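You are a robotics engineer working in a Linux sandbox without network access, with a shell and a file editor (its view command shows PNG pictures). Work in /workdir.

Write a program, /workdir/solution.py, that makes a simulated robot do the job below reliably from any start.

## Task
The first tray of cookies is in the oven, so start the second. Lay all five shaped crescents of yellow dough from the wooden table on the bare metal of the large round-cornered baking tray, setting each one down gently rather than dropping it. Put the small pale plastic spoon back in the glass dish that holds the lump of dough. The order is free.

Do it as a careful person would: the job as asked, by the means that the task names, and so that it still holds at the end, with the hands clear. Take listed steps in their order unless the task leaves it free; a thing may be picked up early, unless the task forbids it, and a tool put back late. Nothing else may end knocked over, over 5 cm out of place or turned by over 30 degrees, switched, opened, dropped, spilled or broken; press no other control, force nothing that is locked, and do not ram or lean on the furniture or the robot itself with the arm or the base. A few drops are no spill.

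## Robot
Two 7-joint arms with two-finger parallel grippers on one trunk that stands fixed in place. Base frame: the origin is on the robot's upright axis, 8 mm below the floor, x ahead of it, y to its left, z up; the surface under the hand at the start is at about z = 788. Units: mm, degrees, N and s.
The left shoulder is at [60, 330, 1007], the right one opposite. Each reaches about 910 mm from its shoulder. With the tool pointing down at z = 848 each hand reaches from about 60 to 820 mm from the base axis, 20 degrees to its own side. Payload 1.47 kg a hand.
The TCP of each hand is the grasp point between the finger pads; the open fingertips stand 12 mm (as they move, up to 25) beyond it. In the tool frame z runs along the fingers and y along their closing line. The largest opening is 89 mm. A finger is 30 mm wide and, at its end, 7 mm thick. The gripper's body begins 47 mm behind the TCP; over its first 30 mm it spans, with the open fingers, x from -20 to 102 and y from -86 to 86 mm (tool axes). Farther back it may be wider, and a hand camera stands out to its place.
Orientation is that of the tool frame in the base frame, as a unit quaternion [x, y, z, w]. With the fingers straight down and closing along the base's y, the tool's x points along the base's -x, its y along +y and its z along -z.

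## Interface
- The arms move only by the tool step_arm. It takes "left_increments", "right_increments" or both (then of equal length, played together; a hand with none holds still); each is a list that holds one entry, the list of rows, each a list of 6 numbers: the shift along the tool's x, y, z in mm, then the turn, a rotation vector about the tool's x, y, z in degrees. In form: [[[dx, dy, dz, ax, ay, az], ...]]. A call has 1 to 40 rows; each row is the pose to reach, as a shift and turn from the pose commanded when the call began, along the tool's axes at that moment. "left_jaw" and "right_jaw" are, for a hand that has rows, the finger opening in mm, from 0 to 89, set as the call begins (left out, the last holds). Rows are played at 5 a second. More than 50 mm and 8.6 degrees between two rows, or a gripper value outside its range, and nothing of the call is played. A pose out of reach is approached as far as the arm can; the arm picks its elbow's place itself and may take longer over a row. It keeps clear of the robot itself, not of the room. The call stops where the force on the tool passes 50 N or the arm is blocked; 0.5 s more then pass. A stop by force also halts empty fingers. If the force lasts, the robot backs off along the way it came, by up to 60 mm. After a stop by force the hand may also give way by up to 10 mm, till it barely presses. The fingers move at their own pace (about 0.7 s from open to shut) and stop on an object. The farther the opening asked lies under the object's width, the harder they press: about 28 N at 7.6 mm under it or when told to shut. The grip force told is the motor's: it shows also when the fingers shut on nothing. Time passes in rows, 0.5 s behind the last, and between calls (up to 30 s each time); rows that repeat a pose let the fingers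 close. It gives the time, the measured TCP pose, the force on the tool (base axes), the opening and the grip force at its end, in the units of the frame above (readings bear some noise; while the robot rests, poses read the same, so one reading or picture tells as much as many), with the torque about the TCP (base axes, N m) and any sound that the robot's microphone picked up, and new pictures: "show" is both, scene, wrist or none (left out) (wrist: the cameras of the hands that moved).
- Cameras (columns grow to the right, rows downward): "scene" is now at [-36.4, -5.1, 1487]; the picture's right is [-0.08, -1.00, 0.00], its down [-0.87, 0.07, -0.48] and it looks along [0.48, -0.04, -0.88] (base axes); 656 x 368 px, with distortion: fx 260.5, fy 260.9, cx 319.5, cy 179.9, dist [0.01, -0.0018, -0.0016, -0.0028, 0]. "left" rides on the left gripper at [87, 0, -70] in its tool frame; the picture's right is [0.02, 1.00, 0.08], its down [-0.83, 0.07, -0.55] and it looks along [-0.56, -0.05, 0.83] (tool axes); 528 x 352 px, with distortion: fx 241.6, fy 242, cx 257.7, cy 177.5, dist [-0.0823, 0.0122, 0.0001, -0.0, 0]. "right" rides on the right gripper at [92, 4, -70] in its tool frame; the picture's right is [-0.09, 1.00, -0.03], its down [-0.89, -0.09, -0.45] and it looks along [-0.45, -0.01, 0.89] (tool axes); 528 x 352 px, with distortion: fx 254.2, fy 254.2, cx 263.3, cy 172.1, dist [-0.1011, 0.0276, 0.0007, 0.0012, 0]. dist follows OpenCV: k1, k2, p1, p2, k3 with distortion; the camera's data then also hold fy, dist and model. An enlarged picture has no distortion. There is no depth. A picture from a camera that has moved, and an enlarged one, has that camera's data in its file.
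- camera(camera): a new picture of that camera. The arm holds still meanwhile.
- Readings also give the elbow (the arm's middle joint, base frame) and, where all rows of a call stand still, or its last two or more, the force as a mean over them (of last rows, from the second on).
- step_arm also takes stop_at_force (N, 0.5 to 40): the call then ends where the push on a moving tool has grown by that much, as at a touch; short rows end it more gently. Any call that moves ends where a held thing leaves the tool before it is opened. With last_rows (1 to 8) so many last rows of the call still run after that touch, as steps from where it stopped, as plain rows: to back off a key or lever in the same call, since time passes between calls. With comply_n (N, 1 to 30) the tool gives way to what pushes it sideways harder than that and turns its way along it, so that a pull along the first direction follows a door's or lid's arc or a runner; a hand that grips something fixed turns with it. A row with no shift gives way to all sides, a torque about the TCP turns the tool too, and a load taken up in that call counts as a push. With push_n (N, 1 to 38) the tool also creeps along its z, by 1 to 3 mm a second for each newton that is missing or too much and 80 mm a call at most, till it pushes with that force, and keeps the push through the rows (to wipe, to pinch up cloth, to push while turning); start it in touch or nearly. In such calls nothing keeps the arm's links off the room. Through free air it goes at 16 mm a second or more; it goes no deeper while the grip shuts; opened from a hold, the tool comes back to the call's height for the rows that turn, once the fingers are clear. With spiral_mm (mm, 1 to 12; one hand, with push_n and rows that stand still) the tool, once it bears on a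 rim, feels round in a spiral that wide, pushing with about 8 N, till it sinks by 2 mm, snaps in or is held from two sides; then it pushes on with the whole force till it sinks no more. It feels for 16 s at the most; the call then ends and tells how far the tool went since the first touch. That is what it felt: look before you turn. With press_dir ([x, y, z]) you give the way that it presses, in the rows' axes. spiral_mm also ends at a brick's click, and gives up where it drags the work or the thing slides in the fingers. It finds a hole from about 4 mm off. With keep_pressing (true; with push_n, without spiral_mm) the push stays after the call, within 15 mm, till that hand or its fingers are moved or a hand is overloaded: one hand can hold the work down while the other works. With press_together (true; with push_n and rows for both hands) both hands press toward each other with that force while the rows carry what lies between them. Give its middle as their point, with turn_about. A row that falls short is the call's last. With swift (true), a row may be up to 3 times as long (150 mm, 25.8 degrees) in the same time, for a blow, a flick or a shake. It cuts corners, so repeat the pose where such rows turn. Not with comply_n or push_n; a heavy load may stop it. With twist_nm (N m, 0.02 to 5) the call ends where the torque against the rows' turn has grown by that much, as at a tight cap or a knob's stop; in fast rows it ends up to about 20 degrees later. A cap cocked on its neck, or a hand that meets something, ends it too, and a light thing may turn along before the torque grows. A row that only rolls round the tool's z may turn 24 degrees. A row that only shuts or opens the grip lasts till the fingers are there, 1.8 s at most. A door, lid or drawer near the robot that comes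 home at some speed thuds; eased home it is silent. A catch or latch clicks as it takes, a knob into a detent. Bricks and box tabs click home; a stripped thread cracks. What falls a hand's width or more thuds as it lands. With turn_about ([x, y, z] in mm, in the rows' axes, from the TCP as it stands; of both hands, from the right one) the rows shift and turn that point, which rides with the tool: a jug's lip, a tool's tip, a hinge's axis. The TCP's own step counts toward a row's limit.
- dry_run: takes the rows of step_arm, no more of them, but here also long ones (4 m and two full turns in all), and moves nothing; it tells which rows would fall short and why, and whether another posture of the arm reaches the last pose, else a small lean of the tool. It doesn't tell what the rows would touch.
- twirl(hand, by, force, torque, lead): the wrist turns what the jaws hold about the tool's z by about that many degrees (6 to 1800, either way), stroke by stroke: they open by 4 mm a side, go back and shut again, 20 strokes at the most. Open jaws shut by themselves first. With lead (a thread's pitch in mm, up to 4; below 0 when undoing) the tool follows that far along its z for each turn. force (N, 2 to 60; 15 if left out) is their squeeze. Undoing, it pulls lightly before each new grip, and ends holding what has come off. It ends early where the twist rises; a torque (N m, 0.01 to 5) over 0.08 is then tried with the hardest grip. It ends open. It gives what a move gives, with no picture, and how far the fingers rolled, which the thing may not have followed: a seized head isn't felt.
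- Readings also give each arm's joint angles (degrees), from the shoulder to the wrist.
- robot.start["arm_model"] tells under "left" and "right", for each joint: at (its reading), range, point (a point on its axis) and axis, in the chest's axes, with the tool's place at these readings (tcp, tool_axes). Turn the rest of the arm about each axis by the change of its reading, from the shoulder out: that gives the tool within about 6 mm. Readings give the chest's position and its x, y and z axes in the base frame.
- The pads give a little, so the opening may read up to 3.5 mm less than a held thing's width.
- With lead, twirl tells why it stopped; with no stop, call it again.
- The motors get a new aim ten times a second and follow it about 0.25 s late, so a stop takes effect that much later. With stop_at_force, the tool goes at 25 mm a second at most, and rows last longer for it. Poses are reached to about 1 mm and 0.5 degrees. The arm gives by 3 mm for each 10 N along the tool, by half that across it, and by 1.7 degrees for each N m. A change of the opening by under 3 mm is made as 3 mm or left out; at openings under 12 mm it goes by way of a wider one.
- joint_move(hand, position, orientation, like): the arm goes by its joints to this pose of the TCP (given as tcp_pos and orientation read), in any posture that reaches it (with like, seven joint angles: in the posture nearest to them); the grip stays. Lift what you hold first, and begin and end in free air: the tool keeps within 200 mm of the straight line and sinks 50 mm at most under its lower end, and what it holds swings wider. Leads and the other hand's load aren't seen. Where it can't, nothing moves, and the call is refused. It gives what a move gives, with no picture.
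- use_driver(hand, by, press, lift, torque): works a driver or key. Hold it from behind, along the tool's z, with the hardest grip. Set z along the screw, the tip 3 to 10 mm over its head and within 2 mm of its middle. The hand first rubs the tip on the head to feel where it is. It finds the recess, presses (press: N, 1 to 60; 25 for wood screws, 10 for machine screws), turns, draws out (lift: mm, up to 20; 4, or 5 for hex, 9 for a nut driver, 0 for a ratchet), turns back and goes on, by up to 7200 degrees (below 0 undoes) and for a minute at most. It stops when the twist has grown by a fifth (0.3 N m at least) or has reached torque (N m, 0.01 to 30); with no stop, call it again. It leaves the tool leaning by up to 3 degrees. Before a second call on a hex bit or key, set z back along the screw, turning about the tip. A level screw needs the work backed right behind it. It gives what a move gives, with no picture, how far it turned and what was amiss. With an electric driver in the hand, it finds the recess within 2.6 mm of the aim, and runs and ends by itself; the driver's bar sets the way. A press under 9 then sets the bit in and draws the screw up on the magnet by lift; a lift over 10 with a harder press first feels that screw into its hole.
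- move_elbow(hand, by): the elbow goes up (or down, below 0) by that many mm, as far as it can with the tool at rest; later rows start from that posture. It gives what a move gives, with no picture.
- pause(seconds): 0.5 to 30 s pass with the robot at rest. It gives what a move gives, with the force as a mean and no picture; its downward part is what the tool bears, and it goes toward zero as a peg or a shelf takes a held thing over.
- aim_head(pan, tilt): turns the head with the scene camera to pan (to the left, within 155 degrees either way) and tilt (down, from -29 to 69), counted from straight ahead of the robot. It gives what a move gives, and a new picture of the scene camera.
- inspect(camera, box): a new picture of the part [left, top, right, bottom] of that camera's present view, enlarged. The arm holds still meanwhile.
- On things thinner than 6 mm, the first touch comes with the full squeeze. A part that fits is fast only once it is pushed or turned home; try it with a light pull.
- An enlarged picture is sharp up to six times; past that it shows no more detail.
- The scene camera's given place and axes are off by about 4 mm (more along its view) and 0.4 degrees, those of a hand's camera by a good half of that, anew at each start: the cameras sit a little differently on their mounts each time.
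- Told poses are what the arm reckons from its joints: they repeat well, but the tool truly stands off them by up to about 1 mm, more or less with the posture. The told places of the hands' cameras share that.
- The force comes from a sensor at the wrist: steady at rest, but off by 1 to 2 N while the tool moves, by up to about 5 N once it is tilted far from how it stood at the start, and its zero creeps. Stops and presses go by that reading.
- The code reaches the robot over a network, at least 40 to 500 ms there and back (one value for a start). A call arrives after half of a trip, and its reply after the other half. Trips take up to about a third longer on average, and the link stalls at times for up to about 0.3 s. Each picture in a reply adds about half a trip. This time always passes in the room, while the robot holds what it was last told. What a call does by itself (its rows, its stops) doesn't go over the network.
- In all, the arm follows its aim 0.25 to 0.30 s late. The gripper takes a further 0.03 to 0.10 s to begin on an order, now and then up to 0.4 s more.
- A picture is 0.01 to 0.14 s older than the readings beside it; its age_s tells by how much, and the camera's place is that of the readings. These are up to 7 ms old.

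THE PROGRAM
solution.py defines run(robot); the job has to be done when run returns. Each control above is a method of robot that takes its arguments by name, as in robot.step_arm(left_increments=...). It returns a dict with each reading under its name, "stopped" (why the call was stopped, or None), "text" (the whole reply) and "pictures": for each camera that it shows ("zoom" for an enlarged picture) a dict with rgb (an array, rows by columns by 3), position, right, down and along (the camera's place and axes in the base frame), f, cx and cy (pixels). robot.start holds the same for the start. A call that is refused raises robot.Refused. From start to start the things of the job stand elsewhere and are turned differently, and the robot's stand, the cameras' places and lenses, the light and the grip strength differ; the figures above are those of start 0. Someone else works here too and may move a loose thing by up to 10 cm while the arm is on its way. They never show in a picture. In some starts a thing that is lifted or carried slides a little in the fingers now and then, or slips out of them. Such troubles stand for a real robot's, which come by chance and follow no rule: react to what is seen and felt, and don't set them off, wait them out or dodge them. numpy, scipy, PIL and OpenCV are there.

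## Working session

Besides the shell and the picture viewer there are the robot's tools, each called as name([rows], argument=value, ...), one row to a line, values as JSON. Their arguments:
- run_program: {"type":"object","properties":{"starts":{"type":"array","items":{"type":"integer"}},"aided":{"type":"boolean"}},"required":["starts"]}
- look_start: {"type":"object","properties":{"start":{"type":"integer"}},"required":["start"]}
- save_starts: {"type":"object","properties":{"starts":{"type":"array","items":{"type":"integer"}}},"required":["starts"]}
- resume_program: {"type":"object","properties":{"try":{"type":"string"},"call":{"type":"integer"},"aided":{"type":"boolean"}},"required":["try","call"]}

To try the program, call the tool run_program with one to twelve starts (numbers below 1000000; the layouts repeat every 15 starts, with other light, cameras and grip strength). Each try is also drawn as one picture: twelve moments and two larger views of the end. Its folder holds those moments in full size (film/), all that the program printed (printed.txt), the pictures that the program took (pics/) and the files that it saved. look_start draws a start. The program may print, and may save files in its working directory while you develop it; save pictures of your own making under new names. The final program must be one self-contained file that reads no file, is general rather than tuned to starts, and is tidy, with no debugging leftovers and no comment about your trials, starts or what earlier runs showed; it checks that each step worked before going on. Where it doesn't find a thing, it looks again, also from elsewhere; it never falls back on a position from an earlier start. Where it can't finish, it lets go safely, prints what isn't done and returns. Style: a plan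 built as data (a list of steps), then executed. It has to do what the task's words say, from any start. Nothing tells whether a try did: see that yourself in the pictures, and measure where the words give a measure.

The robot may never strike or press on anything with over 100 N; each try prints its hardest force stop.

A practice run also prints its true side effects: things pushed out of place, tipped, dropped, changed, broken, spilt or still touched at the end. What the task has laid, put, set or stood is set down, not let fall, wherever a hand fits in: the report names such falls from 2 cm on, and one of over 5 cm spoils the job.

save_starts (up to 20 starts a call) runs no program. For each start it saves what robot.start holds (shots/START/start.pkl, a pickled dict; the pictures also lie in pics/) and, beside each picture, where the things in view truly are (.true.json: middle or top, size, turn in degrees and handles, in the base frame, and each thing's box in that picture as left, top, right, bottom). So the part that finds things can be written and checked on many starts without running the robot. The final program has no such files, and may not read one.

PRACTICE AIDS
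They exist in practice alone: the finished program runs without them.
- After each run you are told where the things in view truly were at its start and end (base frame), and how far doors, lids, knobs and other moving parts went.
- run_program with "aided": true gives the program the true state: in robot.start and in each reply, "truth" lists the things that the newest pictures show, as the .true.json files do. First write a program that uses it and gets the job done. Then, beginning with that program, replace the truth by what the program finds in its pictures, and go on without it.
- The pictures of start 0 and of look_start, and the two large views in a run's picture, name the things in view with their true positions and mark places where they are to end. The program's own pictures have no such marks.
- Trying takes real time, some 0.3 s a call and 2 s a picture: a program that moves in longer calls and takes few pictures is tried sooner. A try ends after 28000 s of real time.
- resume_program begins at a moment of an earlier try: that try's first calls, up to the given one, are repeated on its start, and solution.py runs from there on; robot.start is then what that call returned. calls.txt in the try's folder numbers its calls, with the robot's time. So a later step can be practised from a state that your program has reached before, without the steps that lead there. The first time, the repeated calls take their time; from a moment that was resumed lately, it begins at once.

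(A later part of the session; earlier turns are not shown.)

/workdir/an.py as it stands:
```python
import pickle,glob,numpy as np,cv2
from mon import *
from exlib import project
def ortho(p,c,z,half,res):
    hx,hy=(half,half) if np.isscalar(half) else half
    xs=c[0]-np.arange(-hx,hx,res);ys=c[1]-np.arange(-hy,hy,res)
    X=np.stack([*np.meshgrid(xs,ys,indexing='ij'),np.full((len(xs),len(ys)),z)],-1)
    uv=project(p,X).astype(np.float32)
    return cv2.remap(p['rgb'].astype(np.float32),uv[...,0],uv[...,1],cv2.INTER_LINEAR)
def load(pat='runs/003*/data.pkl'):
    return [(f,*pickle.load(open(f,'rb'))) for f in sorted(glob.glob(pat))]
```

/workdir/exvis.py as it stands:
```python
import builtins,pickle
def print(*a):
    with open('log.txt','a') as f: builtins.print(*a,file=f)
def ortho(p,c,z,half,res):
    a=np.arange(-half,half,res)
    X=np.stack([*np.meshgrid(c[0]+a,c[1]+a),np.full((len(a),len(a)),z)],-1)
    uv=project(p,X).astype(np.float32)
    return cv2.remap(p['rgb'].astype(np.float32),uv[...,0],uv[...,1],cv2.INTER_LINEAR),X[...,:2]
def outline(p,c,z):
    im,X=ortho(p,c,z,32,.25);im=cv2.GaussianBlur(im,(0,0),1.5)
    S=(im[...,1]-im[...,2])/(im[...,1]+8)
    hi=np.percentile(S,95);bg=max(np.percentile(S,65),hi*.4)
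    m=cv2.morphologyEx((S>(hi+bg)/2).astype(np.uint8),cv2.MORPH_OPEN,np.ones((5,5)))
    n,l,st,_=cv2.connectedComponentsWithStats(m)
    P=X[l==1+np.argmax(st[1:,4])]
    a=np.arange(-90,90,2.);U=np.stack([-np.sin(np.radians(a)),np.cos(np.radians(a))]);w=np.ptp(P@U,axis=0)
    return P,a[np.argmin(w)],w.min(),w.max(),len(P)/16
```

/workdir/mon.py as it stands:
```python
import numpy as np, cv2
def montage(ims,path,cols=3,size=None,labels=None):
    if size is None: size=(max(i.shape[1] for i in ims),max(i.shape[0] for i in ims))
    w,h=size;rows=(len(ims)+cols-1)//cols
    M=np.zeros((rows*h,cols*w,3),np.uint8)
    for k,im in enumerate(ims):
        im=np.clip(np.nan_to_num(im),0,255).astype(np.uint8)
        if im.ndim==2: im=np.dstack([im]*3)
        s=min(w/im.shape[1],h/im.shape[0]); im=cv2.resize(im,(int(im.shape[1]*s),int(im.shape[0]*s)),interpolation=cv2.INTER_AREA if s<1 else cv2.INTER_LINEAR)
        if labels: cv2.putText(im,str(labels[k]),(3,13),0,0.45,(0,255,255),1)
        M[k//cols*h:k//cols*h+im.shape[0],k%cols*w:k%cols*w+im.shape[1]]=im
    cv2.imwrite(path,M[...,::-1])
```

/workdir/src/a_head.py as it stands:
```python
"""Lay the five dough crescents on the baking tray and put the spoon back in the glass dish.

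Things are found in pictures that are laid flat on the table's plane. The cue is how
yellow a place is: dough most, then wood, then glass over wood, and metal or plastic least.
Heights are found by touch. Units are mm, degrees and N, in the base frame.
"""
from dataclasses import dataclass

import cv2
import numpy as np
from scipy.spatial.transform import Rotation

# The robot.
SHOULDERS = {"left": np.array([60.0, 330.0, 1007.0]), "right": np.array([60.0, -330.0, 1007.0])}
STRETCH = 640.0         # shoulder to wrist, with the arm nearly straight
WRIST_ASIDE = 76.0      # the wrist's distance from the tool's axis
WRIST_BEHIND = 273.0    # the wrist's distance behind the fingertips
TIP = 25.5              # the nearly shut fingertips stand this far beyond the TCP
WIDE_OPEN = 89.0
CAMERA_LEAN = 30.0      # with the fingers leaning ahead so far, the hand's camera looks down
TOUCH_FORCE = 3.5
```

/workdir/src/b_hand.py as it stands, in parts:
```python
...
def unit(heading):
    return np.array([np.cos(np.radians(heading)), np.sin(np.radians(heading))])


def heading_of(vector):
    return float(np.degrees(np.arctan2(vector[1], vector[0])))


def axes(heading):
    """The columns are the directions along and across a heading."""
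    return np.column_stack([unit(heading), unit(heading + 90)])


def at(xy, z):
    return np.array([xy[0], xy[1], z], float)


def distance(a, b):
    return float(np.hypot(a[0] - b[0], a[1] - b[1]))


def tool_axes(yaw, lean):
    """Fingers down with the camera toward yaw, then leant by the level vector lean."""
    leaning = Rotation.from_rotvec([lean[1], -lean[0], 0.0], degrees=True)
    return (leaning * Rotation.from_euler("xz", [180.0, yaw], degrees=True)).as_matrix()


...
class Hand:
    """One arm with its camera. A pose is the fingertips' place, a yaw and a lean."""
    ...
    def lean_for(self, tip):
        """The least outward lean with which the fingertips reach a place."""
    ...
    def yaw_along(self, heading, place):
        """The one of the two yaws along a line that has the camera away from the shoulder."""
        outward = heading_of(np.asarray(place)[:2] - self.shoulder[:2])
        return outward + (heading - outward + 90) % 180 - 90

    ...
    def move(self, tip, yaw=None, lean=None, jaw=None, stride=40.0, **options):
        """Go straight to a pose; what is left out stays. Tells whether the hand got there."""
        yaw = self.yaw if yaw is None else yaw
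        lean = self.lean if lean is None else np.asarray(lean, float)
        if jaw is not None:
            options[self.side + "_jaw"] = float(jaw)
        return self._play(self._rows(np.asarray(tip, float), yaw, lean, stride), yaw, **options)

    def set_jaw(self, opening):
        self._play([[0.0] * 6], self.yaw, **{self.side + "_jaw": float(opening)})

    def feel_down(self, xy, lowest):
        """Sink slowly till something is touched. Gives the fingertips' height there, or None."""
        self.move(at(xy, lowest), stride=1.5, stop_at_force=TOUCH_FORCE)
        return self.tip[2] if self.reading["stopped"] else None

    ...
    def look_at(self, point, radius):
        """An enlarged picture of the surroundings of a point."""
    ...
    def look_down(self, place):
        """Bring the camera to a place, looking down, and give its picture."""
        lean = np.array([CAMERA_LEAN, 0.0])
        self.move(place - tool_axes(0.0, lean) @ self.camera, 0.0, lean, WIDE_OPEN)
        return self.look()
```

View /workdir/v/m0.png

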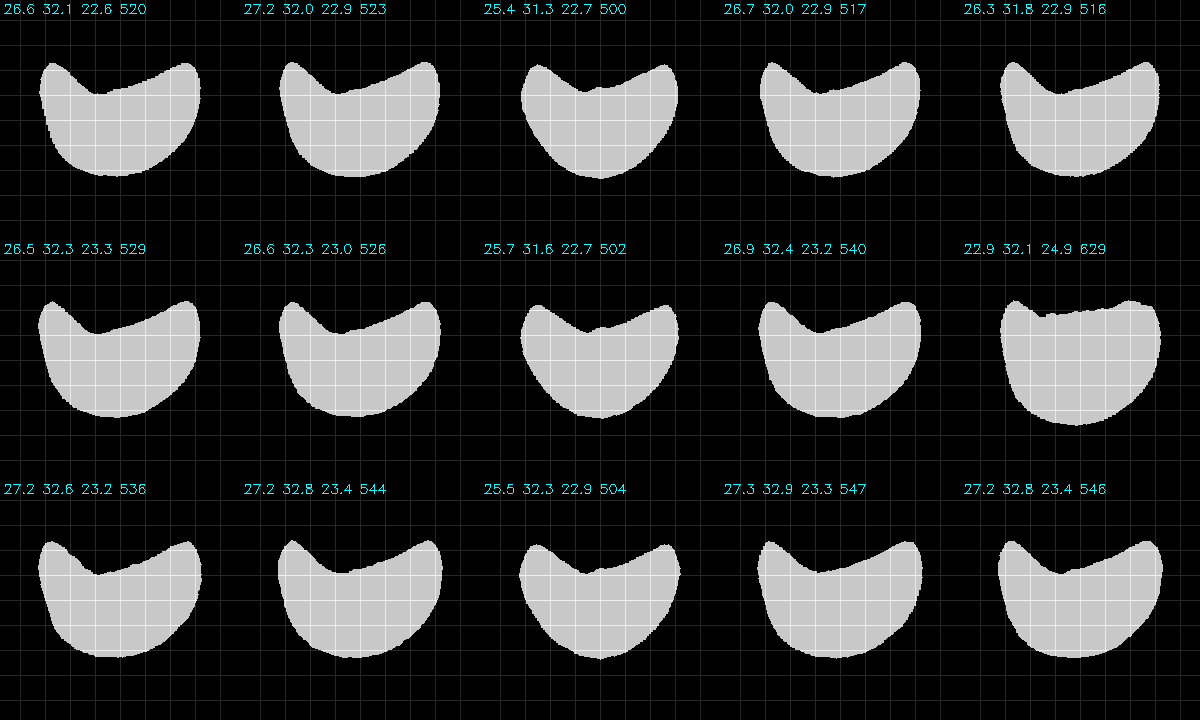

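```bash
cd /workdir; cat > ex6.py <<'E'
from scipy.spatial import ConvexHull
def chord(P):
    H=P[ConvexHull(P).vertices];e=np.roll(H,-1,0)-H;k=np.argmax(np.hypot(*e.T));return heading_of(-e[k])
def run(robot):
    L=Hand(robot,'left');R=Hand(robot,'right')
    T=robot.start['truth']
    get=lambda n:[t for t in T if n in t['name']]
    tray=get('tray')[0]; z0=tray['foot_top_z'][0]
    key=min(LAY,key=lambda k:distance(LAY[k],tray['centre']))
    R.look_down(at([560,-450],z0+480));L.look_down(at([560,250],z0+450))
    D=[]
    def look(xy,yaw,z):
        L.move(at(xy,z0+55),yaw,L.lean_for(at(xy,z0+55)),55)
        p=L.look_at(at(xy,z0+6),40);D.append(ortho(p,xy,z,32,.25)[0])
        return outline(p,xy,z)
    c=np.array(get('crescent')[1]['centre'][:2])
    a,b=[look(c,y,z0+6)[0].mean(0) for y in(-90,90)];D.clear()
    L.camera_error=tool_axes(90,[0,0]).T@at((b-a)/2,0)
    def near():
        o=robot.camera(camera='left');C=[t for t in o['truth'] if 'cres' in t['name']]
        return min(C,key=lambda t:distance(t['centre'],L.tip)) if C else {'centre':[0,0,0],'top_z':0}
    def held(): return np.round(L.frame.T@(near()['centre']-L.tip)).astype(int).tolist()
    for k,(c,cfg) in enumerate(zip(get('crescent'),CFG[key])):
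        xy=c['centre'][:2];sq=cfg['sq']
        P,*_=look(xy,0,z0+6);D.pop();xy=P.mean(0);yaw=L.yaw_along(chord(P)+cfg['phi'],xy)
        P,_,w,l,A=look(xy,yaw,z0+6);D.pop();h=chord(P)+cfg['phi'];yaw+=(h-yaw+90)%180-90
        M=axes(h);Q=(P-P.mean(0))@M;s=cfg.get('s',0);Q=Q[abs(Q[:,0]-s)<15];g=np.ptp(Q[:,1]);xy=P.mean(0)+M@[s,(Q[:,1].min()+Q[:,1].max())/2]
        lean=L.lean_for(at(xy,z0+44))
        if 'side' in cfg: d=unit(yaw+cfg.get('dir',90));lean=cfg['side']*d*np.sign(d[0])
        L.move(at(xy,z0+25),yaw,lean,jaw=g+8,stride=15)
        z=L.feel_down(xy,z0-4)
        L.move(at(xy,z+cfg.get('up',.8)))
        if cfg.get('slow'):
            for j in (9.6,6.4,3.2):L.set_jaw(g-sq+j)
        L.set_jaw(g-sq);w1=L.opening
        L.move(at(xy,z0+44),stride=10);hh=[held()]
        X=np.array([tray['centre'][0]+100-70*k,tray['centre'][1]+60])
        L.move(at(X,z0+44),0,L.lean_for(at(X,z0+44)),stride=25);hh.append(held())
        for j in range(2): L.move(at(X,z0+22),stride=48);L.move(at(X,z0+60),stride=48)
        robot.pause(seconds=8);hh.append(held())
        D.append(L.look_at(L.tip,30)['rgb'][:,110:-110])
        L.move(at(X,z0+12),stride=10)
        zz=L.feel_down(X,z0-3)
        L.move(at(X,zz+.8));a=near();L.set_jaw(g+10);b=near()
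        L.move(at(X,zz+25),stride=4);e=near()
        P2,_,w2,l2,A2=look(X,0,z0+9)
        print(key,*cfg.values(),'g %.1f'%g,w1,'held',*hh,'%.1f %.1f -> %.1f %.1f'%(w,l,w2,l2),'rel',np.subtract(b['centre'],a['centre']),np.subtract(e['centre'],a['centre']),'h',e['top_z']-z0-3)
    pickle.dump(D,open('data.pkl','wb'))
LAY={0:(607,6),1:(613,21),2:(551,-17),3:(558,-9),4:(467,-20),5:(578,-32),7:(606,-12),10:(567,30),11:(575,-103),12:(600,-26),14:(618,-87)}
E
cat > cfg.py <<'E'
CFG={0:[dict(phi=90,sq=s) for s in(6,7,8,9,10)],1:[dict(phi=90,sq=s,slow=1) for s in(6,7,8,9,10)],
2:[dict(phi=105,sq=s) for s in(6,7,8,9,10)],3:[dict(phi=75,sq=s) for s in(6,7,8,9,10)],
4:[dict(phi=18,sq=s,s=13) for s in(3.5,4.5,5,5.5,6.5)],5:[dict(phi=0,sq=s,slow=1) for s in(4,4.5,5,5.5,6.5)]}
E
cat > show6.sh <<'F'
cd /workdir; rm -f v/*; R=$(ls runs | tail -1 | cut -c1-3); cat runs/$R*/log.txt | sed 's/\.0,/,/g;s/\.0\]/]/g;s/, / /g;s/\. / /g;s/\.\]/]/g;s/  */ /g'; python - <<E
from an import *
ims=[]
for f in sorted(glob.glob('runs/$R*/data.pkl')): ims+=pickle.load(open(f,'rb'))
montage(ims,'v/m0.png',10,(150,150))
E
F
cat src/a_head.py src/b_hand.py exvis.py ex6.py cfg.py > solution.py
```

```text
(no output)
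```

run_program(starts=[0,1,2,3,4,5], aided=true)

```text
start 0: the program ran to its end; ended at 297 s after 175 calls; force stops 0; side effects: none; picture: runs/009_start0/film.png
truly, at the start (base frame, mm): dough crescent middle [520.0, 373.0, 794.0]; round-cornered baking tray middle [607.0, 6.0, 803.0], turned -84.0 degrees; dough crescent middle [541.0, 276.0, 794.0]; dough crescent middle [751.0, 257.0, 794.0]; dough crescent middle [601.0, 291.0, 794.0]; dough crescent middle [359.0, 350.0, 794.0]; plastic spoon middle [332.0, -398.0, 790.0], turned -85.0 degrees; glass dish middle [535.0, -388.0, 810.0], turned -72.0 degrees; dough bit middle [506.0, -369.0, 798.0]; dough bit middle [540.0, -362.0, 797.0]; dough lump middle [548.0, -410.0, 808.0]
truly, at the end (base frame, mm): dough crescent middle [705.0, 66.0, 797.0]; round-cornered baking tray middle [607.0, 6.0, 803.0], turned -84.0 degrees; dough crescent middle [633.0, 112.0, 797.0]; dough crescent middle [565.0, 67.0, 797.0]; dough crescent middle [496.0, 66.0, 797.0]; dough crescent middle [426.0, 67.0, 797.0]; plastic spoon middle [332.0, -398.0, 790.0], turned -85.0 degrees; glass dish middle [535.0, -388.0, 810.0], turned -72.0 degrees; dough lump middle [548.0, -410.0, 808.0]; mixer speed slider middle [721.0, -647.0, 942.0], slid to 0.0 (shut 0.0, open 24.0); dough bit middle [506.0, -369.0, 798.0]; dough bit middle [540.0, -362.0, 797.0]; hand mixer middle [692.0, -652.0, 863.0], turned -83.0 degrees
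truly, parts that move: mixer speed slider slides from 0 (shut) to 24 (open) mm: 0 at the start, 0 to 0 on the way, 0 at the end

start 1: the program ran to its end; ended at 368 s after 190 calls; force stops 0; side effects: none; picture: runs/009_start1/film.png
truly, at the start (base frame, mm): dough crescent middle [576.0, 409.0, 785.0]; round-cornered baking tray middle [613.0, 21.0, 794.0], turned 98.0 degrees; dough crescent middle [528.0, 388.0, 785.0]; dough crescent middle [455.0, 261.0, 785.0]; dough crescent middle [710.0, 428.0, 785.0]; dough crescent middle [472.0, 375.0, 785.0]; plastic spoon middle [416.0, -414.0, 781.0], turned -32.0 degrees; glass dish middle [748.0, -378.0, 801.0], turned 77.0 degrees
truly, at the end (base frame, mm): round-cornered baking tray middle [613.0, 21.0, 794.0], turned 98.0 degrees; dough crescent middle [501.0, 82.0, 788.0]; dough crescent middle [434.0, 82.0, 788.0]; plastic spoon middle [416.0, -414.0, 781.0], turned -32.0 degrees; glass dish middle [748.0, -378.0, 801.0], turned 77.0 degrees; mixer speed slider middle [731.0, -609.0, 933.0], slid to 0.0 (shut 0.0, open 24.0); hand mixer middle [703.0, -615.0, 854.0], turned -80.0 degrees; dough bit middle [731.0, -399.0, 788.0]; dough lump middle [748.0, -353.0, 799.0]; dough bit middle [763.0, -410.0, 789.0]
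truly, parts that move: mixer speed slider slides from 0 (shut) to 24 (open) mm: 0 at the start, 0 to 0 on the way, 0 at the end

start 2: the program ran to its end; ended at 245 s after 175 calls; force stops 0; side effects: none; picture: runs/009_start2/film.png
truly, at the start (base frame, mm): dough crescent middle [322.0, 303.0, 791.0]; round-cornered baking tray middle [551.0, -17.0, 801.0], turned -81.0 degrees; dough crescent middle [476.0, 212.0, 791.0]; dough crescent middle [631.0, 282.0, 791.0]; dough crescent middle [719.0, 345.0, 791.0]; dough crescent middle [295.0, 243.0, 791.0]; plastic spoon middle [316.0, -455.0, 788.0], turned -91.0 degrees; glass dish middle [541.0, -422.0, 807.0], turned -80.0 degrees
truly, at the end (base frame, mm): dough crescent middle [646.0, 3.0, 794.0]; round-cornered baking tray middle [551.0, -17.0, 801.0], turned -81.0 degrees; dough crescent middle [579.0, 15.0, 796.0]; dough crescent middle [510.0, 44.0, 794.0]; dough crescent middle [442.0, 43.0, 795.0]; dough crescent middle [369.0, 42.0, 795.0]; plastic spoon middle [316.0, -455.0, 788.0], turned -91.0 degrees; glass dish middle [541.0, -422.0, 807.0], turned -80.0 degrees; dough lump middle [551.0, -445.0, 805.0]; mixer speed slider middle [695.0, -664.0, 940.0], slid to 0.0 (shut 0.0, open 24.0); dough bit middle [515.0, -398.0, 796.0]; dough bit middle [549.0, -396.0, 795.0]; hand mixer middle [667.0, -670.0, 861.0], turned -80.0 degrees
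truly, parts that move: mixer speed slider slides from 0 (shut) to 24 (open) mm: 0 at the start, 0 to 0 on the way, 0 at the end

start 3: the program ran to its end; ended at 250 s after 175 calls; force stops 0; side effects: none; picture: runs/009_start3/film.png
truly, at the start (base frame, mm): dough crescent middle [277.0, 349.0, 784.0]; round-cornered baking tray middle [558.0, -9.0, 793.0], turned 93.0 degrees; dough crescent middle [355.0, 226.0, 784.0]; dough crescent middle [707.0, 376.0, 783.0]; dough crescent middle [472.0, 358.0, 784.0]; dough crescent middle [496.0, 307.0, 784.0]; plastic spoon middle [283.0, -411.0, 780.0], turned 125.0 degrees; glass dish middle [674.0, -409.0, 800.0], turned -3.0 degrees
truly, at the end (base frame, mm): dough crescent middle [495.0, 154.0, 787.0]; round-cornered baking tray middle [558.0, -9.0, 793.0], turned 93.0 degrees; dough crescent middle [590.0, 52.0, 787.0]; dough crescent middle [520.0, 52.0, 786.0]; dough crescent middle [446.0, 51.0, 787.0]; dough crescent middle [376.0, 50.0, 787.0]; plastic spoon middle [283.0, -411.0, 780.0], turned 125.0 degrees; glass dish middle [674.0, -409.0, 800.0], turned -3.0 degrees; mixer speed slider middle [647.0, -664.0, 932.0], slid to 0.0 (shut 0.0, open 24.0); dough bit middle [645.0, -428.0, 788.0]; dough bit middle [651.0, -395.0, 787.0]; hand mixer middle [618.0, -668.0, 853.0], turned -84.0 degrees; dough lump middle [699.0, -404.0, 798.0]
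truly, parts that move: mixer speed slider slides from 0 (shut) to 24 (open) mm: 0 at the start, 0 to 0 on the way, 0 at the end

start 4: the program ran to its end; ended at 224 s after 175 calls; force stops 0; side effects: none; picture: runs/009_start4/film.png
truly, at the start (base frame, mm): dough crescent middle [536.0, 338.0, 778.0]; round-cornered baking tray middle [467.0, -20.0, 788.0], turned -84.0 degrees; dough crescent middle [659.0, 301.0, 778.0]; dough crescent middle [602.0, 314.0, 778.0]; dough crescent middle [437.0, 321.0, 778.0]; dough crescent middle [264.0, 331.0, 778.0]; plastic spoon middle [221.0, -521.0, 775.0], turned 69.0 degrees; glass dish middle [549.0, -471.0, 794.0], turned -124.0 degrees
truly, at the end (base frame, mm): dough crescent middle [554.0, 43.0, 781.0]; round-cornered baking tray middle [467.0, -20.0, 788.0], turned -84.0 degrees; dough crescent middle [485.0, 42.0, 781.0]; dough crescent middle [439.0, 39.0, 781.0]; dough crescent middle [346.0, 38.0, 781.0]; dough crescent middle [276.0, 45.0, 782.0]; plastic spoon middle [221.0, -521.0, 775.0], turned 69.0 degrees; glass dish middle [549.0, -471.0, 794.0], turned -124.0 degrees; mixer speed slider middle [610.0, -704.0, 927.0], slid to 0.0 (shut 0.0, open 24.0); dough lump middle [540.0, -494.0, 792.0]; dough bit middle [547.0, -436.0, 783.0]; hand mixer middle [581.0, -706.0, 848.0], turned -88.0 degrees
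truly, parts that move: mixer speed slider slides from 0 (shut) to 24 (open) mm: 0 at the start, 0 to 0 on the way, 0 at the end

start 5: the program crashed; ended at 81 s after 46 calls; force stops 0; side effects: none; picture: runs/009_start5/film.png
truly, at the start (base frame, mm): dough crescent middle [537.0, 269.0, 777.0]; round-cornered baking tray middle [578.0, -32.0, 787.0], turned -82.0 degrees; dough crescent middle [541.0, 327.0, 777.0]; dough crescent middle [676.0, 320.0, 777.0]; dough crescent middle [743.0, 244.0, 777.0]; dough crescent middle [296.0, 300.0, 777.0]; plastic spoon middle [345.0, -408.0, 773.0], turned 136.0 degrees; glass dish middle [599.0, -432.0, 793.0], turned -44.0 degrees; dough bit middle [590.0, -407.0, 780.0]; dough bit middle [564.0, -429.0, 781.0]; dough lump middle [621.0, -445.0, 791.0]
truly, at the end (base frame, mm): dough crescent middle [536.0, 267.0, 777.0]; round-cornered baking tray middle [578.0, -32.0, 787.0], turned -82.0 degrees; dough crescent middle [541.0, 327.0, 777.0]; dough crescent middle [743.0, 244.0, 777.0]; dough crescent middle [296.0, 300.0, 777.0]; plastic spoon middle [345.0, -408.0, 773.0], turned 136.0 degrees; glass dish middle [599.0, -432.0, 793.0], turned -44.0 degrees; dough bit middle [564.0, -429.0, 781.0]; dough lump middle [621.0, -445.0, 791.0]; mixer speed slider middle [713.0, -681.0, 926.0], slid to 0.0 (shut 0.0, open 24.0); dough bit middle [590.0, -407.0, 780.0]; hand mixer middle [684.0, -687.0, 847.0], turned -81.0 degrees
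truly, parts that move: mixer speed slider slides from 0 (shut) to 24 (open) mm: 0 at the start, 0 to 0 on the way, 0 at the end
Traceback (most recent call last):
  File "solution.py", line 250, in run
    P2,_,w2,l2,A2=look(X,0,z0+9)
                  ~~~~^^^^^^^^^^
  File "solution.py", line 219, in look
    return outline(p,xy,z)
  File "solution.py", line 202, in outline
    P=X[l==1+np.argmax(st[1:,4])]
             ~~~~~~~~~^^^^^^^^^^
ValueError: attempt to get argmax of an empty sequence
```

```bash
bash /workdir/show6.sh
```

```text
0 90 6 g 32.2 26.0 held [-3 0 -5] [-2 1 -4] [-3 0 -4] 26.0 33.1 -> 26.8 32.3 rel [0 0 0] [0 0 0] h 13.0
0 90 7 g 32.3 24.8 held [-1 1 -5] [-1 0 -5] [-1 0 -4] 26.0 33.3 -> 5.5 18.0 rel [0 8 0] [ 0 22 7] h 27.0
0 90 8 g 31.4 23.2 held [-2 -1 -4] [-2 -1 -4] [-3 -1 -2] 26.0 31.9 -> 23.9 30.7 rel [1 0 0] [1 0 0] h 13.0
0 90 9 g 32.3 23.2 held [-2 0 -6] [-3 0 -6] [-2 0 -6] 26.2 33.2 -> 24.0 31.5 rel [ 0 0 -1] [ 0 0 -1] h 14.0
0 90 10 g 32.3 22.1 held [-1 1 -6] [0 0 -5] [-1 0 -5] 25.7 33.6 -> 23.5 31.2 rel [ 0 2 -1] [ 0 2 -1] h 14.0
1 90 6 1 g 31.7 24.9 held [0 0 -5] [1 0 -4] [0 1 -6] 25.6 32.5 -> 26.0 31.7 rel [1 0 0] [1 0 0] h 13.0
1 90 7 1 g 31.8 24.0 held [-1 1 -5] [-1 0 -5] [-1 0 -6] 25.8 32.8 -> 25.0 31.9 rel [1 1 0] [1 1 0] h 14.0
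1 90 8 1 g 31.0 22.4 held [-2 0 -4] [-3 0 -3] [-2 -1 -4] 25.5 31.1 -> 23.2 30.5 rel [1 0 0] [1 0 0] h 14.0
1 90 9 1 g 31.9 22.4 held [-2 1 -5] [-3 0 -5] [-2 0 -5] 25.8 32.9 -> 24.3 31.6 rel [ 0 2 -1] [ 0 2 -1] h 14.0
1 90 10 1 g 31.6 20.5 held [1 -1 -6] [2 0 -5] [1 -1 -5] 22.6 31.6 -> 22.0 28.5 rel [-1 0 -1] [-1 0 -1] h 14.0
2 105 6 g 32.7 26.8 held [0 1 -4] [0 0 -4] [0 0 -4] 22.7 32.9 -> 10.0 37.1 rel [ 0 -7 1] [ 0 -18 9] h 28.0
2 105 7 g 31.6 22.0 held [0 0 -5] [0 -1 -6] [1 0 -5] 22.9 31.9 -> 15.0 32.8 rel [ 0 -9 0] [ -2 -28 1] h 15.0
2 105 8 g 31.1 23.2 held [-1 -1 -4] [-1 -1 -4] [-1 0 -4] 25.5 31.2 -> 25.2 30.6 rel [0 0 0] [0 0 0] h 13.0
2 105 9 g 31.3 22.3 held [1 0 -6] [1 0 -5] [1 0 -5] 22.7 31.9 -> 23.6 28.3 rel [0 0 0] [0 0 0] h 13.0
2 105 10 g 31.2 21.2 held [-2 0 -6] [-2 -1 -5] [-3 1 -5] 25.5 32.4 -> 23.7 31.9 rel [0 0 0] [0 0 0] h 14.0
3 75 6 g 32.0 25.9 held [1 -2 1] [-163 -103 35] [-163 -103 51] 22.6 32.6 -> 32.8 71.9 rel [0 0 0] [0 0 0] h 13.0
3 75 7 g 32.1 24.8 held [2 -1 -5] [3 -2 -3] [3 -1 -5] 23.0 33.0 -> 22.6 31.8 rel [0 0 0] [0 0 0] h 13.0
3 75 8 g 30.8 23.2 held [2 -1 -4] [1 -1 -4] [1 -1 -4] 22.1 32.2 -> 23.1 28.9 rel [0 0 0] [0 0 0] h 13.0
3 75 9 g 32.5 23.2 held [-2 1 -4] [-3 1 -4] [-2 1 -5] 26.2 34.2 -> 24.0 33.3 rel [0 0 0] [0 0 0] h 13.0
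3 75 10 g 31.9 22.1 held [-1 1 -5] [-3 0 -5] [-2 0 -5] 26.0 34.1 -> 23.6 33.2 rel [ 1 -1 0] [ 1 -1 0] h 13.0
4 18 3.5 13 g 18.1 14.7 held [-12 -1 -5] [-13 -2 -6] [-12 -2 -4] 23.3 34.2 -> 21.0 33.7 rel [0 2 0] [0 2 0] h 13.0
4 18 4.5 13 g 18.1 14.1 held [-12 -2 -4] [-12 -1 -5] [-12 -1 -4] 23.6 34.0 -> 21.7 34.8 rel [ 0 0 -1] [ 0 0 -1] h 13.0
4 18 5 13 g 18.8 14.1 held [13 1 -5] [11 1 -4] [11 1 -5] 22.1 32.4 -> 19.2 32.5 rel [ 0 0 -1] [ 0 0 -1] h 13.0
4 18 5.5 13 g 18.7 13.1 held [-12 -1 -5] [-13 0 -6] [-13 -1 -5] 23.8 34.2 -> 22.1 34.7 rel [ 1 -3 -1] [ 1 -3 -1] h 13.0
4 18 6.5 13 g 18.4 9.6 held [-12 -1 -5] [-12 0 -4] [-12 -1 -5] 23.9 33.9 -> 16.2 39.5 rel [1 4 0] [1 4 0] h 15.0
```

View /workdir/v/m0.png

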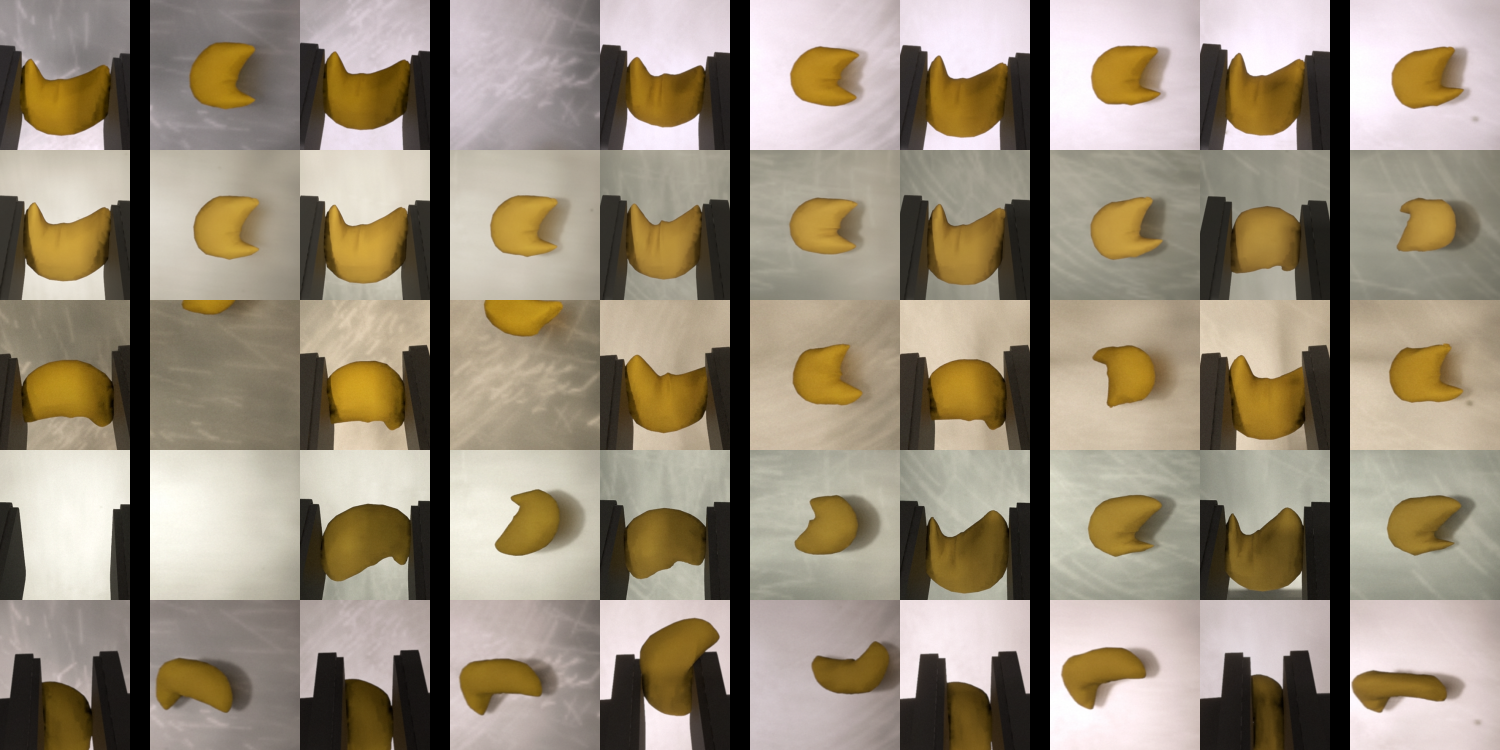

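```bash
cd /workdir; sed -i 's/^    P=X\[l==1+np.argmax(st\[1:,4\])\]/    P=X[l==(1+np.argmax(st[1:,4]) if n>1 else 0)]/' exvis.py; cat > cfg.py <<'E'
CFG={0:[dict(phi=18,sq=s,s=13) for s in(2,2.5,3,3.5,4)],1:[dict(phi=18,sq=4,s=s) for s in(10,11.5,15,16.5,18)],
2:[dict(phi=p,sq=4,s=13) for p in(8,13,23,28,33)],3:[dict(phi=18,sq=4,s=13,side=15,up=0)]*5,
4:[dict(phi=18,sq=4,s=13,side=15,dir=0,up=0.3)]*5,5:[dict(phi=18,sq=4,s=13,side=9,up=0)]*5}
E
cat src/a_head.py src/b_hand.py exvis.py ex6.py cfg.py > solution.py
```

```text
(no output)
```

run_program(starts=[0,1,2,3,4,5], aided=true)

```text
start 0: the program ran to its end; ended at 283 s after 175 calls; force stops 0; side effects: none; picture: runs/010_start0/film.png
truly, at the start (base frame, mm): dough crescent middle [520.0, 373.0, 794.0]; round-cornered baking tray middle [607.0, 6.0, 803.0], turned -84.0 degrees; dough crescent middle [541.0, 276.0, 794.0]; dough crescent middle [751.0, 257.0, 794.0]; dough crescent middle [601.0, 291.0, 794.0]; dough crescent middle [359.0, 350.0, 794.0]; plastic spoon middle [332.0, -398.0, 790.0], turned -85.0 degrees; glass dish middle [535.0, -388.0, 810.0], turned -72.0 degrees; dough bit middle [506.0, -369.0, 798.0]; dough bit middle [540.0, -362.0, 797.0]; dough lump middle [548.0, -410.0, 808.0]
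truly, at the end (base frame, mm): dough crescent middle [696.0, 66.0, 797.0]; round-cornered baking tray middle [607.0, 5.0, 803.0], turned -84.0 degrees; dough crescent middle [626.0, 70.0, 797.0]; dough crescent middle [484.0, 70.0, 797.0]; dough crescent middle [415.0, 61.0, 797.0]; plastic spoon middle [332.0, -398.0, 790.0], turned -85.0 degrees; glass dish middle [535.0, -388.0, 810.0], turned -72.0 degrees; dough lump middle [548.0, -410.0, 808.0]; mixer speed slider middle [721.0, -647.0, 942.0], slid to 0.0 (shut 0.0, open 24.0); dough bit middle [506.0, -369.0, 798.0]; dough bit middle [540.0, -362.0, 797.0]; hand mixer middle [692.0, -652.0, 863.0], turned -83.0 degrees
truly, parts that move: mixer speed slider slides from 0 (shut) to 24 (open) mm: 0 at the start, 0 to 0 on the way, 0 at the end

start 1: the program ran to its end; ended at 322 s after 175 calls; force stops 0; side effects: none; picture: runs/010_start1/film.png
truly, at the start (base frame, mm): dough crescent middle [576.0, 409.0, 785.0]; round-cornered baking tray middle [613.0, 21.0, 794.0], turned 98.0 degrees; dough crescent middle [528.0, 388.0, 785.0]; dough crescent middle [455.0, 261.0, 785.0]; dough crescent middle [710.0, 428.0, 785.0]; dough crescent middle [472.0, 375.0, 785.0]; plastic spoon middle [416.0, -414.0, 781.0], turned -32.0 degrees; glass dish middle [748.0, -378.0, 801.0], turned 77.0 degrees
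truly, at the end (base frame, mm): dough crescent middle [575.0, 405.0, 785.0]; round-cornered baking tray middle [613.0, 21.0, 794.0], turned 98.0 degrees; dough crescent middle [486.0, 86.0, 788.0]; dough crescent middle [415.0, 85.0, 788.0]; plastic spoon middle [416.0, -414.0, 781.0], turned -32.0 degrees; glass dish middle [748.0, -378.0, 801.0], turned 77.0 degrees; mixer speed slider middle [731.0, -609.0, 933.0], slid to 0.0 (shut 0.0, open 24.0); hand mixer middle [703.0, -615.0, 854.0], turned -80.0 degrees; dough bit middle [731.0, -399.0, 788.0]; dough lump middle [748.0, -353.0, 799.0]; dough bit middle [763.0, -410.0, 789.0]
truly, parts that move: mixer speed slider slides from 0 (shut) to 24 (open) mm: 0 at the start, 0 to 0 on the way, 0 at the end

start 2: the program ran to its end; ended at 222 s after 175 calls; force stops 0; side effects: none; picture: runs/010_start2/film.png
truly, at the start (base frame, mm): dough crescent middle [322.0, 303.0, 791.0]; round-cornered baking tray middle [551.0, -17.0, 801.0], turned -81.0 degrees; dough crescent middle [476.0, 212.0, 791.0]; dough crescent middle [631.0, 282.0, 791.0]; dough crescent middle [719.0, 345.0, 791.0]; dough crescent middle [295.0, 243.0, 791.0]; plastic spoon middle [316.0, -455.0, 788.0], turned -91.0 degrees; glass dish middle [541.0, -422.0, 807.0], turned -80.0 degrees
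truly, at the end (base frame, mm): dough crescent middle [641.0, 39.0, 794.0]; round-cornered baking tray middle [551.0, -17.0, 801.0], turned -81.0 degrees; dough crescent middle [567.0, 46.0, 794.0]; dough crescent middle [524.0, 42.0, 794.0]; dough crescent middle [457.0, 33.0, 798.0]; dough crescent middle [384.0, 42.0, 794.0]; plastic spoon middle [316.0, -455.0, 788.0], turned -91.0 degrees; glass dish middle [541.0, -422.0, 807.0], turned -80.0 degrees; dough lump middle [551.0, -445.0, 805.0]; mixer speed slider middle [695.0, -664.0, 940.0], slid to 0.0 (shut 0.0, open 24.0); dough bit middle [515.0, -398.0, 796.0]; dough bit middle [549.0, -396.0, 795.0]; hand mixer middle [667.0, -670.0, 861.0], turned -80.0 degrees
truly, parts that move: mixer speed slider slides from 0 (shut) to 24 (open) mm: 0 at the start, 0 to 0 on the way, 0 at the end

start 3: the program ran to its end; ended at 227 s after 175 calls; force stops 0; side effects: none; picture: runs/010_start3/film.png
truly, at the start (base frame, mm): dough crescent middle [277.0, 349.0, 784.0]; round-cornered baking tray middle [558.0, -9.0, 793.0], turned 93.0 degrees; dough crescent middle [355.0, 226.0, 784.0]; dough crescent middle [707.0, 376.0, 783.0]; dough crescent middle [472.0, 358.0, 784.0]; dough crescent middle [496.0, 307.0, 784.0]; plastic spoon middle [283.0, -411.0, 780.0], turned 125.0 degrees; glass dish middle [674.0, -409.0, 800.0], turned -3.0 degrees
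truly, at the end (base frame, mm): dough crescent middle [668.0, 48.0, 786.0]; round-cornered baking tray middle [558.0, -9.0, 793.0], turned 93.0 degrees; dough crescent middle [599.0, 47.0, 786.0]; dough crescent middle [436.0, 54.0, 786.0]; dough crescent middle [364.0, 58.0, 786.0]; plastic spoon middle [283.0, -411.0, 780.0], turned 125.0 degrees; glass dish middle [674.0, -409.0, 800.0], turned -3.0 degrees; mixer speed slider middle [647.0, -664.0, 932.0], slid to 0.0 (shut 0.0, open 24.0); dough bit middle [645.0, -428.0, 788.0]; dough bit middle [651.0, -395.0, 787.0]; hand mixer middle [618.0, -668.0, 853.0], turned -84.0 degrees; dough lump middle [699.0, -404.0, 798.0]
truly, parts that move: mixer speed slider slides from 0 (shut) to 24 (open) mm: 0 at the start, 0 to 0 on the way, 0 at the end

start 4: the program ran to its end; ended at 224 s after 175 calls; force stops 0; side effects: none; picture: runs/010_start4/film.png
truly, at the start (base frame, mm): dough crescent middle [536.0, 338.0, 778.0]; round-cornered baking tray middle [467.0, -20.0, 788.0], turned -84.0 degrees; dough crescent middle [659.0, 301.0, 778.0]; dough crescent middle [602.0, 314.0, 778.0]; dough crescent middle [437.0, 321.0, 778.0]; dough crescent middle [264.0, 331.0, 778.0]; plastic spoon middle [221.0, -521.0, 775.0], turned 69.0 degrees; glass dish middle [549.0, -471.0, 794.0], turned -124.0 degrees
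truly, at the end (base frame, mm): dough crescent middle [556.0, 39.0, 782.0]; round-cornered baking tray middle [467.0, -20.0, 788.0], turned -84.0 degrees; dough crescent middle [484.0, 41.0, 781.0]; dough crescent middle [602.0, 314.0, 778.0]; dough crescent middle [346.0, 38.0, 781.0]; dough crescent middle [275.0, 43.0, 781.0]; plastic spoon middle [221.0, -521.0, 775.0], turned 69.0 degrees; glass dish middle [549.0, -471.0, 794.0], turned -124.0 degrees; mixer speed slider middle [610.0, -704.0, 927.0], slid to 0.0 (shut 0.0, open 24.0); dough lump middle [540.0, -494.0, 792.0]; dough bit middle [547.0, -436.0, 783.0]; hand mixer middle [581.0, -706.0, 848.0], turned -88.0 degrees
truly, parts that move: mixer speed slider slides from 0 (shut) to 24 (open) mm: 0 at the start, 0 to 0 on the way, 0 at the end

start 5: the program ran to its end; ended at 287 s after 175 calls; force stops 0; side effects: none; picture: runs/010_start5/film.png
truly, at the start (base frame, mm): dough crescent middle [537.0, 269.0, 777.0]; round-cornered baking tray middle [578.0, -32.0, 787.0], turned -82.0 degrees; dough crescent middle [541.0, 327.0, 777.0]; dough crescent middle [676.0, 320.0, 777.0]; dough crescent middle [743.0, 244.0, 777.0]; dough crescent middle [296.0, 300.0, 777.0]; plastic spoon middle [345.0, -408.0, 773.0], turned 136.0 degrees; glass dish middle [599.0, -432.0, 793.0], turned -44.0 degrees; dough bit middle [590.0, -407.0, 780.0]; dough bit middle [564.0, -429.0, 781.0]; dough lump middle [621.0, -445.0, 791.0]
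truly, at the end (base frame, mm): dough crescent middle [690.0, 23.0, 780.0]; round-cornered baking tray middle [578.0, -32.0, 787.0], turned -82.0 degrees; dough crescent middle [617.0, 38.0, 780.0]; dough crescent middle [523.0, 12.0, 780.0]; dough crescent middle [478.0, 21.0, 783.0]; dough crescent middle [410.0, 26.0, 780.0]; plastic spoon middle [345.0, -408.0, 773.0], turned 136.0 degrees; glass dish middle [599.0, -432.0, 793.0], turned -44.0 degrees; dough bit middle [564.0, -429.0, 781.0]; dough lump middle [621.0, -445.0, 791.0]; mixer speed slider middle [713.0, -681.0, 926.0], slid to 0.0 (shut 0.0, open 24.0); dough bit middle [590.0, -407.0, 780.0]; hand mixer middle [684.0, -687.0, 847.0], turned -81.0 degrees
truly, parts that move: mixer speed slider slides from 0 (shut) to 24 (open) mm: 0 at the start, 0 to 0 on the way, 0 at the end
```

```bash
bash /workdir/show6.sh
```

```text
0 18 2 13 g 18.8 16.8 held [-13 -1 -4] [-11 -2 -4] [-12 -2 -2] 24.1 34.2 -> 22.6 34.0 rel [ 0 -1 0] [ 0 -1 0] h 13.0
0 18 2.5 13 g 18.3 16.1 held [-12 -2 -4] [-12 -1 -4] [-12 -1 -5] 23.7 34.3 -> 21.3 33.6 rel [1 2 0] [1 3 0] h 13.0
0 18 3 13 g 19.7 16.3 held [-14 -1 38] [59 -4 35] [59 -4 51] 23.4 33.3 -> 8.2 11.5 rel [0 0 0] [0 0 0] h 13.0
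0 18 3.5 13 g 18.6 14.7 held [-14 -2 -5] [-13 -2 -5] [-13 -2 -5] 23.8 34.3 -> 20.5 33.6 rel [0 2 0] [-1 2 0] h 13.0
0 18 4 13 g 19.7 15.6 held [-14 -2 -4] [-13 -1 -3] [-13 -2 -5] 23.6 33.6 -> 24.8 34.0 rel [ 1 -5 0] [ 1 -6 0] h 13.0
1 18 4 10 g 22.3 18.0 held [-12 5 38] [-258 -180 38] [-258 -179 53] 23.4 33.8 -> 23.0 67.8 rel [0 0 0] [0 0 0] h 10.0
1 18 4 11.5 g 18.4 14.1 held [9 0 -4] [10 0 -5] [11 0 -6] 22.3 33.5 -> 20.5 33.6 rel [ 0 -3 0] [ 0 -6 0] h 14.0
1 18 4 15 g 17.8 14.1 held [14 1 -4] [14 1 -3] [14 2 -5] 21.9 32.5 -> 21.0 33.0 rel [-2 -3 0] [-2 -4 0] h 13.0
1 18 4 16.5 g 18.2 14.1 held [-15 -1 -4] [-15 -1 -4] [-15 -1 -5] 23.6 33.9 -> 21.0 33.7 rel [0 3 0] [-1 4 0] h 13.0
1 18 4 18 g 17.8 14.3 held [-18 -2 -3] [-18 -1 -3] [-18 -1 -2] 23.7 33.9 -> 21.4 34.7 rel [1 3 0] [0 3 0] h 13.0
2 8 4 13 g 20.5 16.0 held [-13 -1 -4] [-12 -2 -5] [-12 -1 -6] 22.8 34.9 -> 24.4 34.4 rel [ 2 -5 0] [ 2 -5 0] h 13.0
2 13 4 13 g 19.4 15.1 held [-13 -1 -5] [-13 -1 -4] [-13 -1 -5] 23.2 33.9 -> 21.2 33.5 rel [ 0 3 -1] [ 0 3 -1] h 13.0
2 23 4 13 g 19.7 16.0 held [13 2 -4] [13 1 -3] [13 2 -4] 22.0 32.8 -> 21.5 31.3 rel [0 1 0] [0 1 0] h 12.0
2 28 4 13 g 19.6 15.1 held [12 2 -5] [12 1 -5] [12 1 -5] 22.3 33.7 -> 16.2 35.6 rel [0 0 0] [ 4 -8 4] h 22.0
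2 33 4 13 g 21.2 17.3 held [12 0 -4] [12 1 -4] [12 1 -4] 22.2 33.1 -> 21.8 32.6 rel [ 0 -1 0] [ 0 -1 0] h 13.0
3 18 4 13 15 0 g 18.5 13.9 held [10 2 0] [10 2 0] [11 2 -2] 22.7 38.4 -> 22.4 37.0 rel [ 0 -3 1] [ 0 -3 1] h 13.0
3 18 4 13 15 0 g 18.5 13.9 held [12 2 -2] [12 1 -1] [12 0 -2] 22.8 34.2 -> 22.1 34.4 rel [ 0 -3 0] [ 0 -3 0] h 13.0
3 18 4 13 15 0 g 21.3 17.2 held [15 -16 36] [81 4 36] [81 4 52] 22.1 40.0 -> 7.8 43.4 rel [0 0 0] [0 0 0] h 13.0
3 18 4 13 15 0 g 18.1 13.9 held [-13 -1 -1] [-12 -1 -2] [-12 -2 -1] 23.4 34.9 -> 22.4 35.1 rel [0 1 0] [0 1 0] h 13.0
3 18 4 13 15 0 g 18.5 14.4 held [-13 -2 -1] [-13 -1 0] [-13 -2 0] 23.7 34.6 -> 24.4 38.6 rel [-1 6 0] [-1 5 0] h 13.0
4 18 4 13 15 0 0.3 g 18.1 14.1 held [-12 -1 -5] [-12 -1 -5] [-12 -1 -5] 23.3 34.2 -> 20.5 35.2 rel [-1 -6 -1] [ 1 -3 0] h 13.0
4 18 4 13 15 0 0.3 g 18.3 14.1 held [-11 -1 -6] [-12 -1 -4] [-12 -1 -5] 23.6 34.2 -> 22.9 35.6 rel [-1 0 -1] [-1 0 -1] h 13.0
4 18 4 13 15 0 0.3 g 18.8 15.2 held [2 1 41] [57 -1 36] [57 -1 52] 22.4 32.5 -> 28.5 69.9 rel [0 0 0] [0 0 0] h 13.0
4 18 4 13 15 0 0.3 g 18.6 14.1 held [-11 -1 -5] [-10 0 -6] [-11 -1 -5] 23.9 34.3 -> 23.0 34.9 rel [ 0 -3 -1] [ 0 -3 -1] h 13.0
4 18 4 13 15 0 0.3 g 18.6 14.1 held [-12 -1 -5] [-11 -1 -4] [-11 -1 -5] 24.0 33.9 -> 22.5 35.1 rel [-1 2 -1] [-1 2 -1] h 13.0
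5 18 4 13 9 0 g 18.6 14.8 held [12 2 -3] [11 2 -2] [12 2 -4] 23.3 34.5 -> 23.0 34.2 rel [ 0 -3 0] [ 0 -4 0] h 12.0
5 18 4 13 9 0 g 18.6 15.1 held [12 1 -2] [12 2 -2] [12 1 -1] 23.1 34.6 -> 21.7 34.0 rel [0 7 0] [-2 12 0] h 13.0
5 18 4 13 9 0 g 19.5 15.1 held [-13 -1 -2] [-14 -1 -3] [-15 -1 -2] 23.8 33.4 -> 25.2 33.6 rel [ 1 -4 0] [ -1 -16 0] h 12.0
5 18 4 13 9 0 g 18.4 14.0 held [10 1 -3] [11 2 -4] [11 1 -3] 23.1 34.4 -> 17.6 38.5 rel [ 0 -6 0] [ 0 -5 3] h 19.0
5 18 4 13 9 0 g 18.4 14.0 held [12 0 -3] [11 2 -2] [11 1 -2] 22.9 34.3 -> 20.4 34.0 rel [ 0 -1 0] [ 0 -1 0] h 13.0
```

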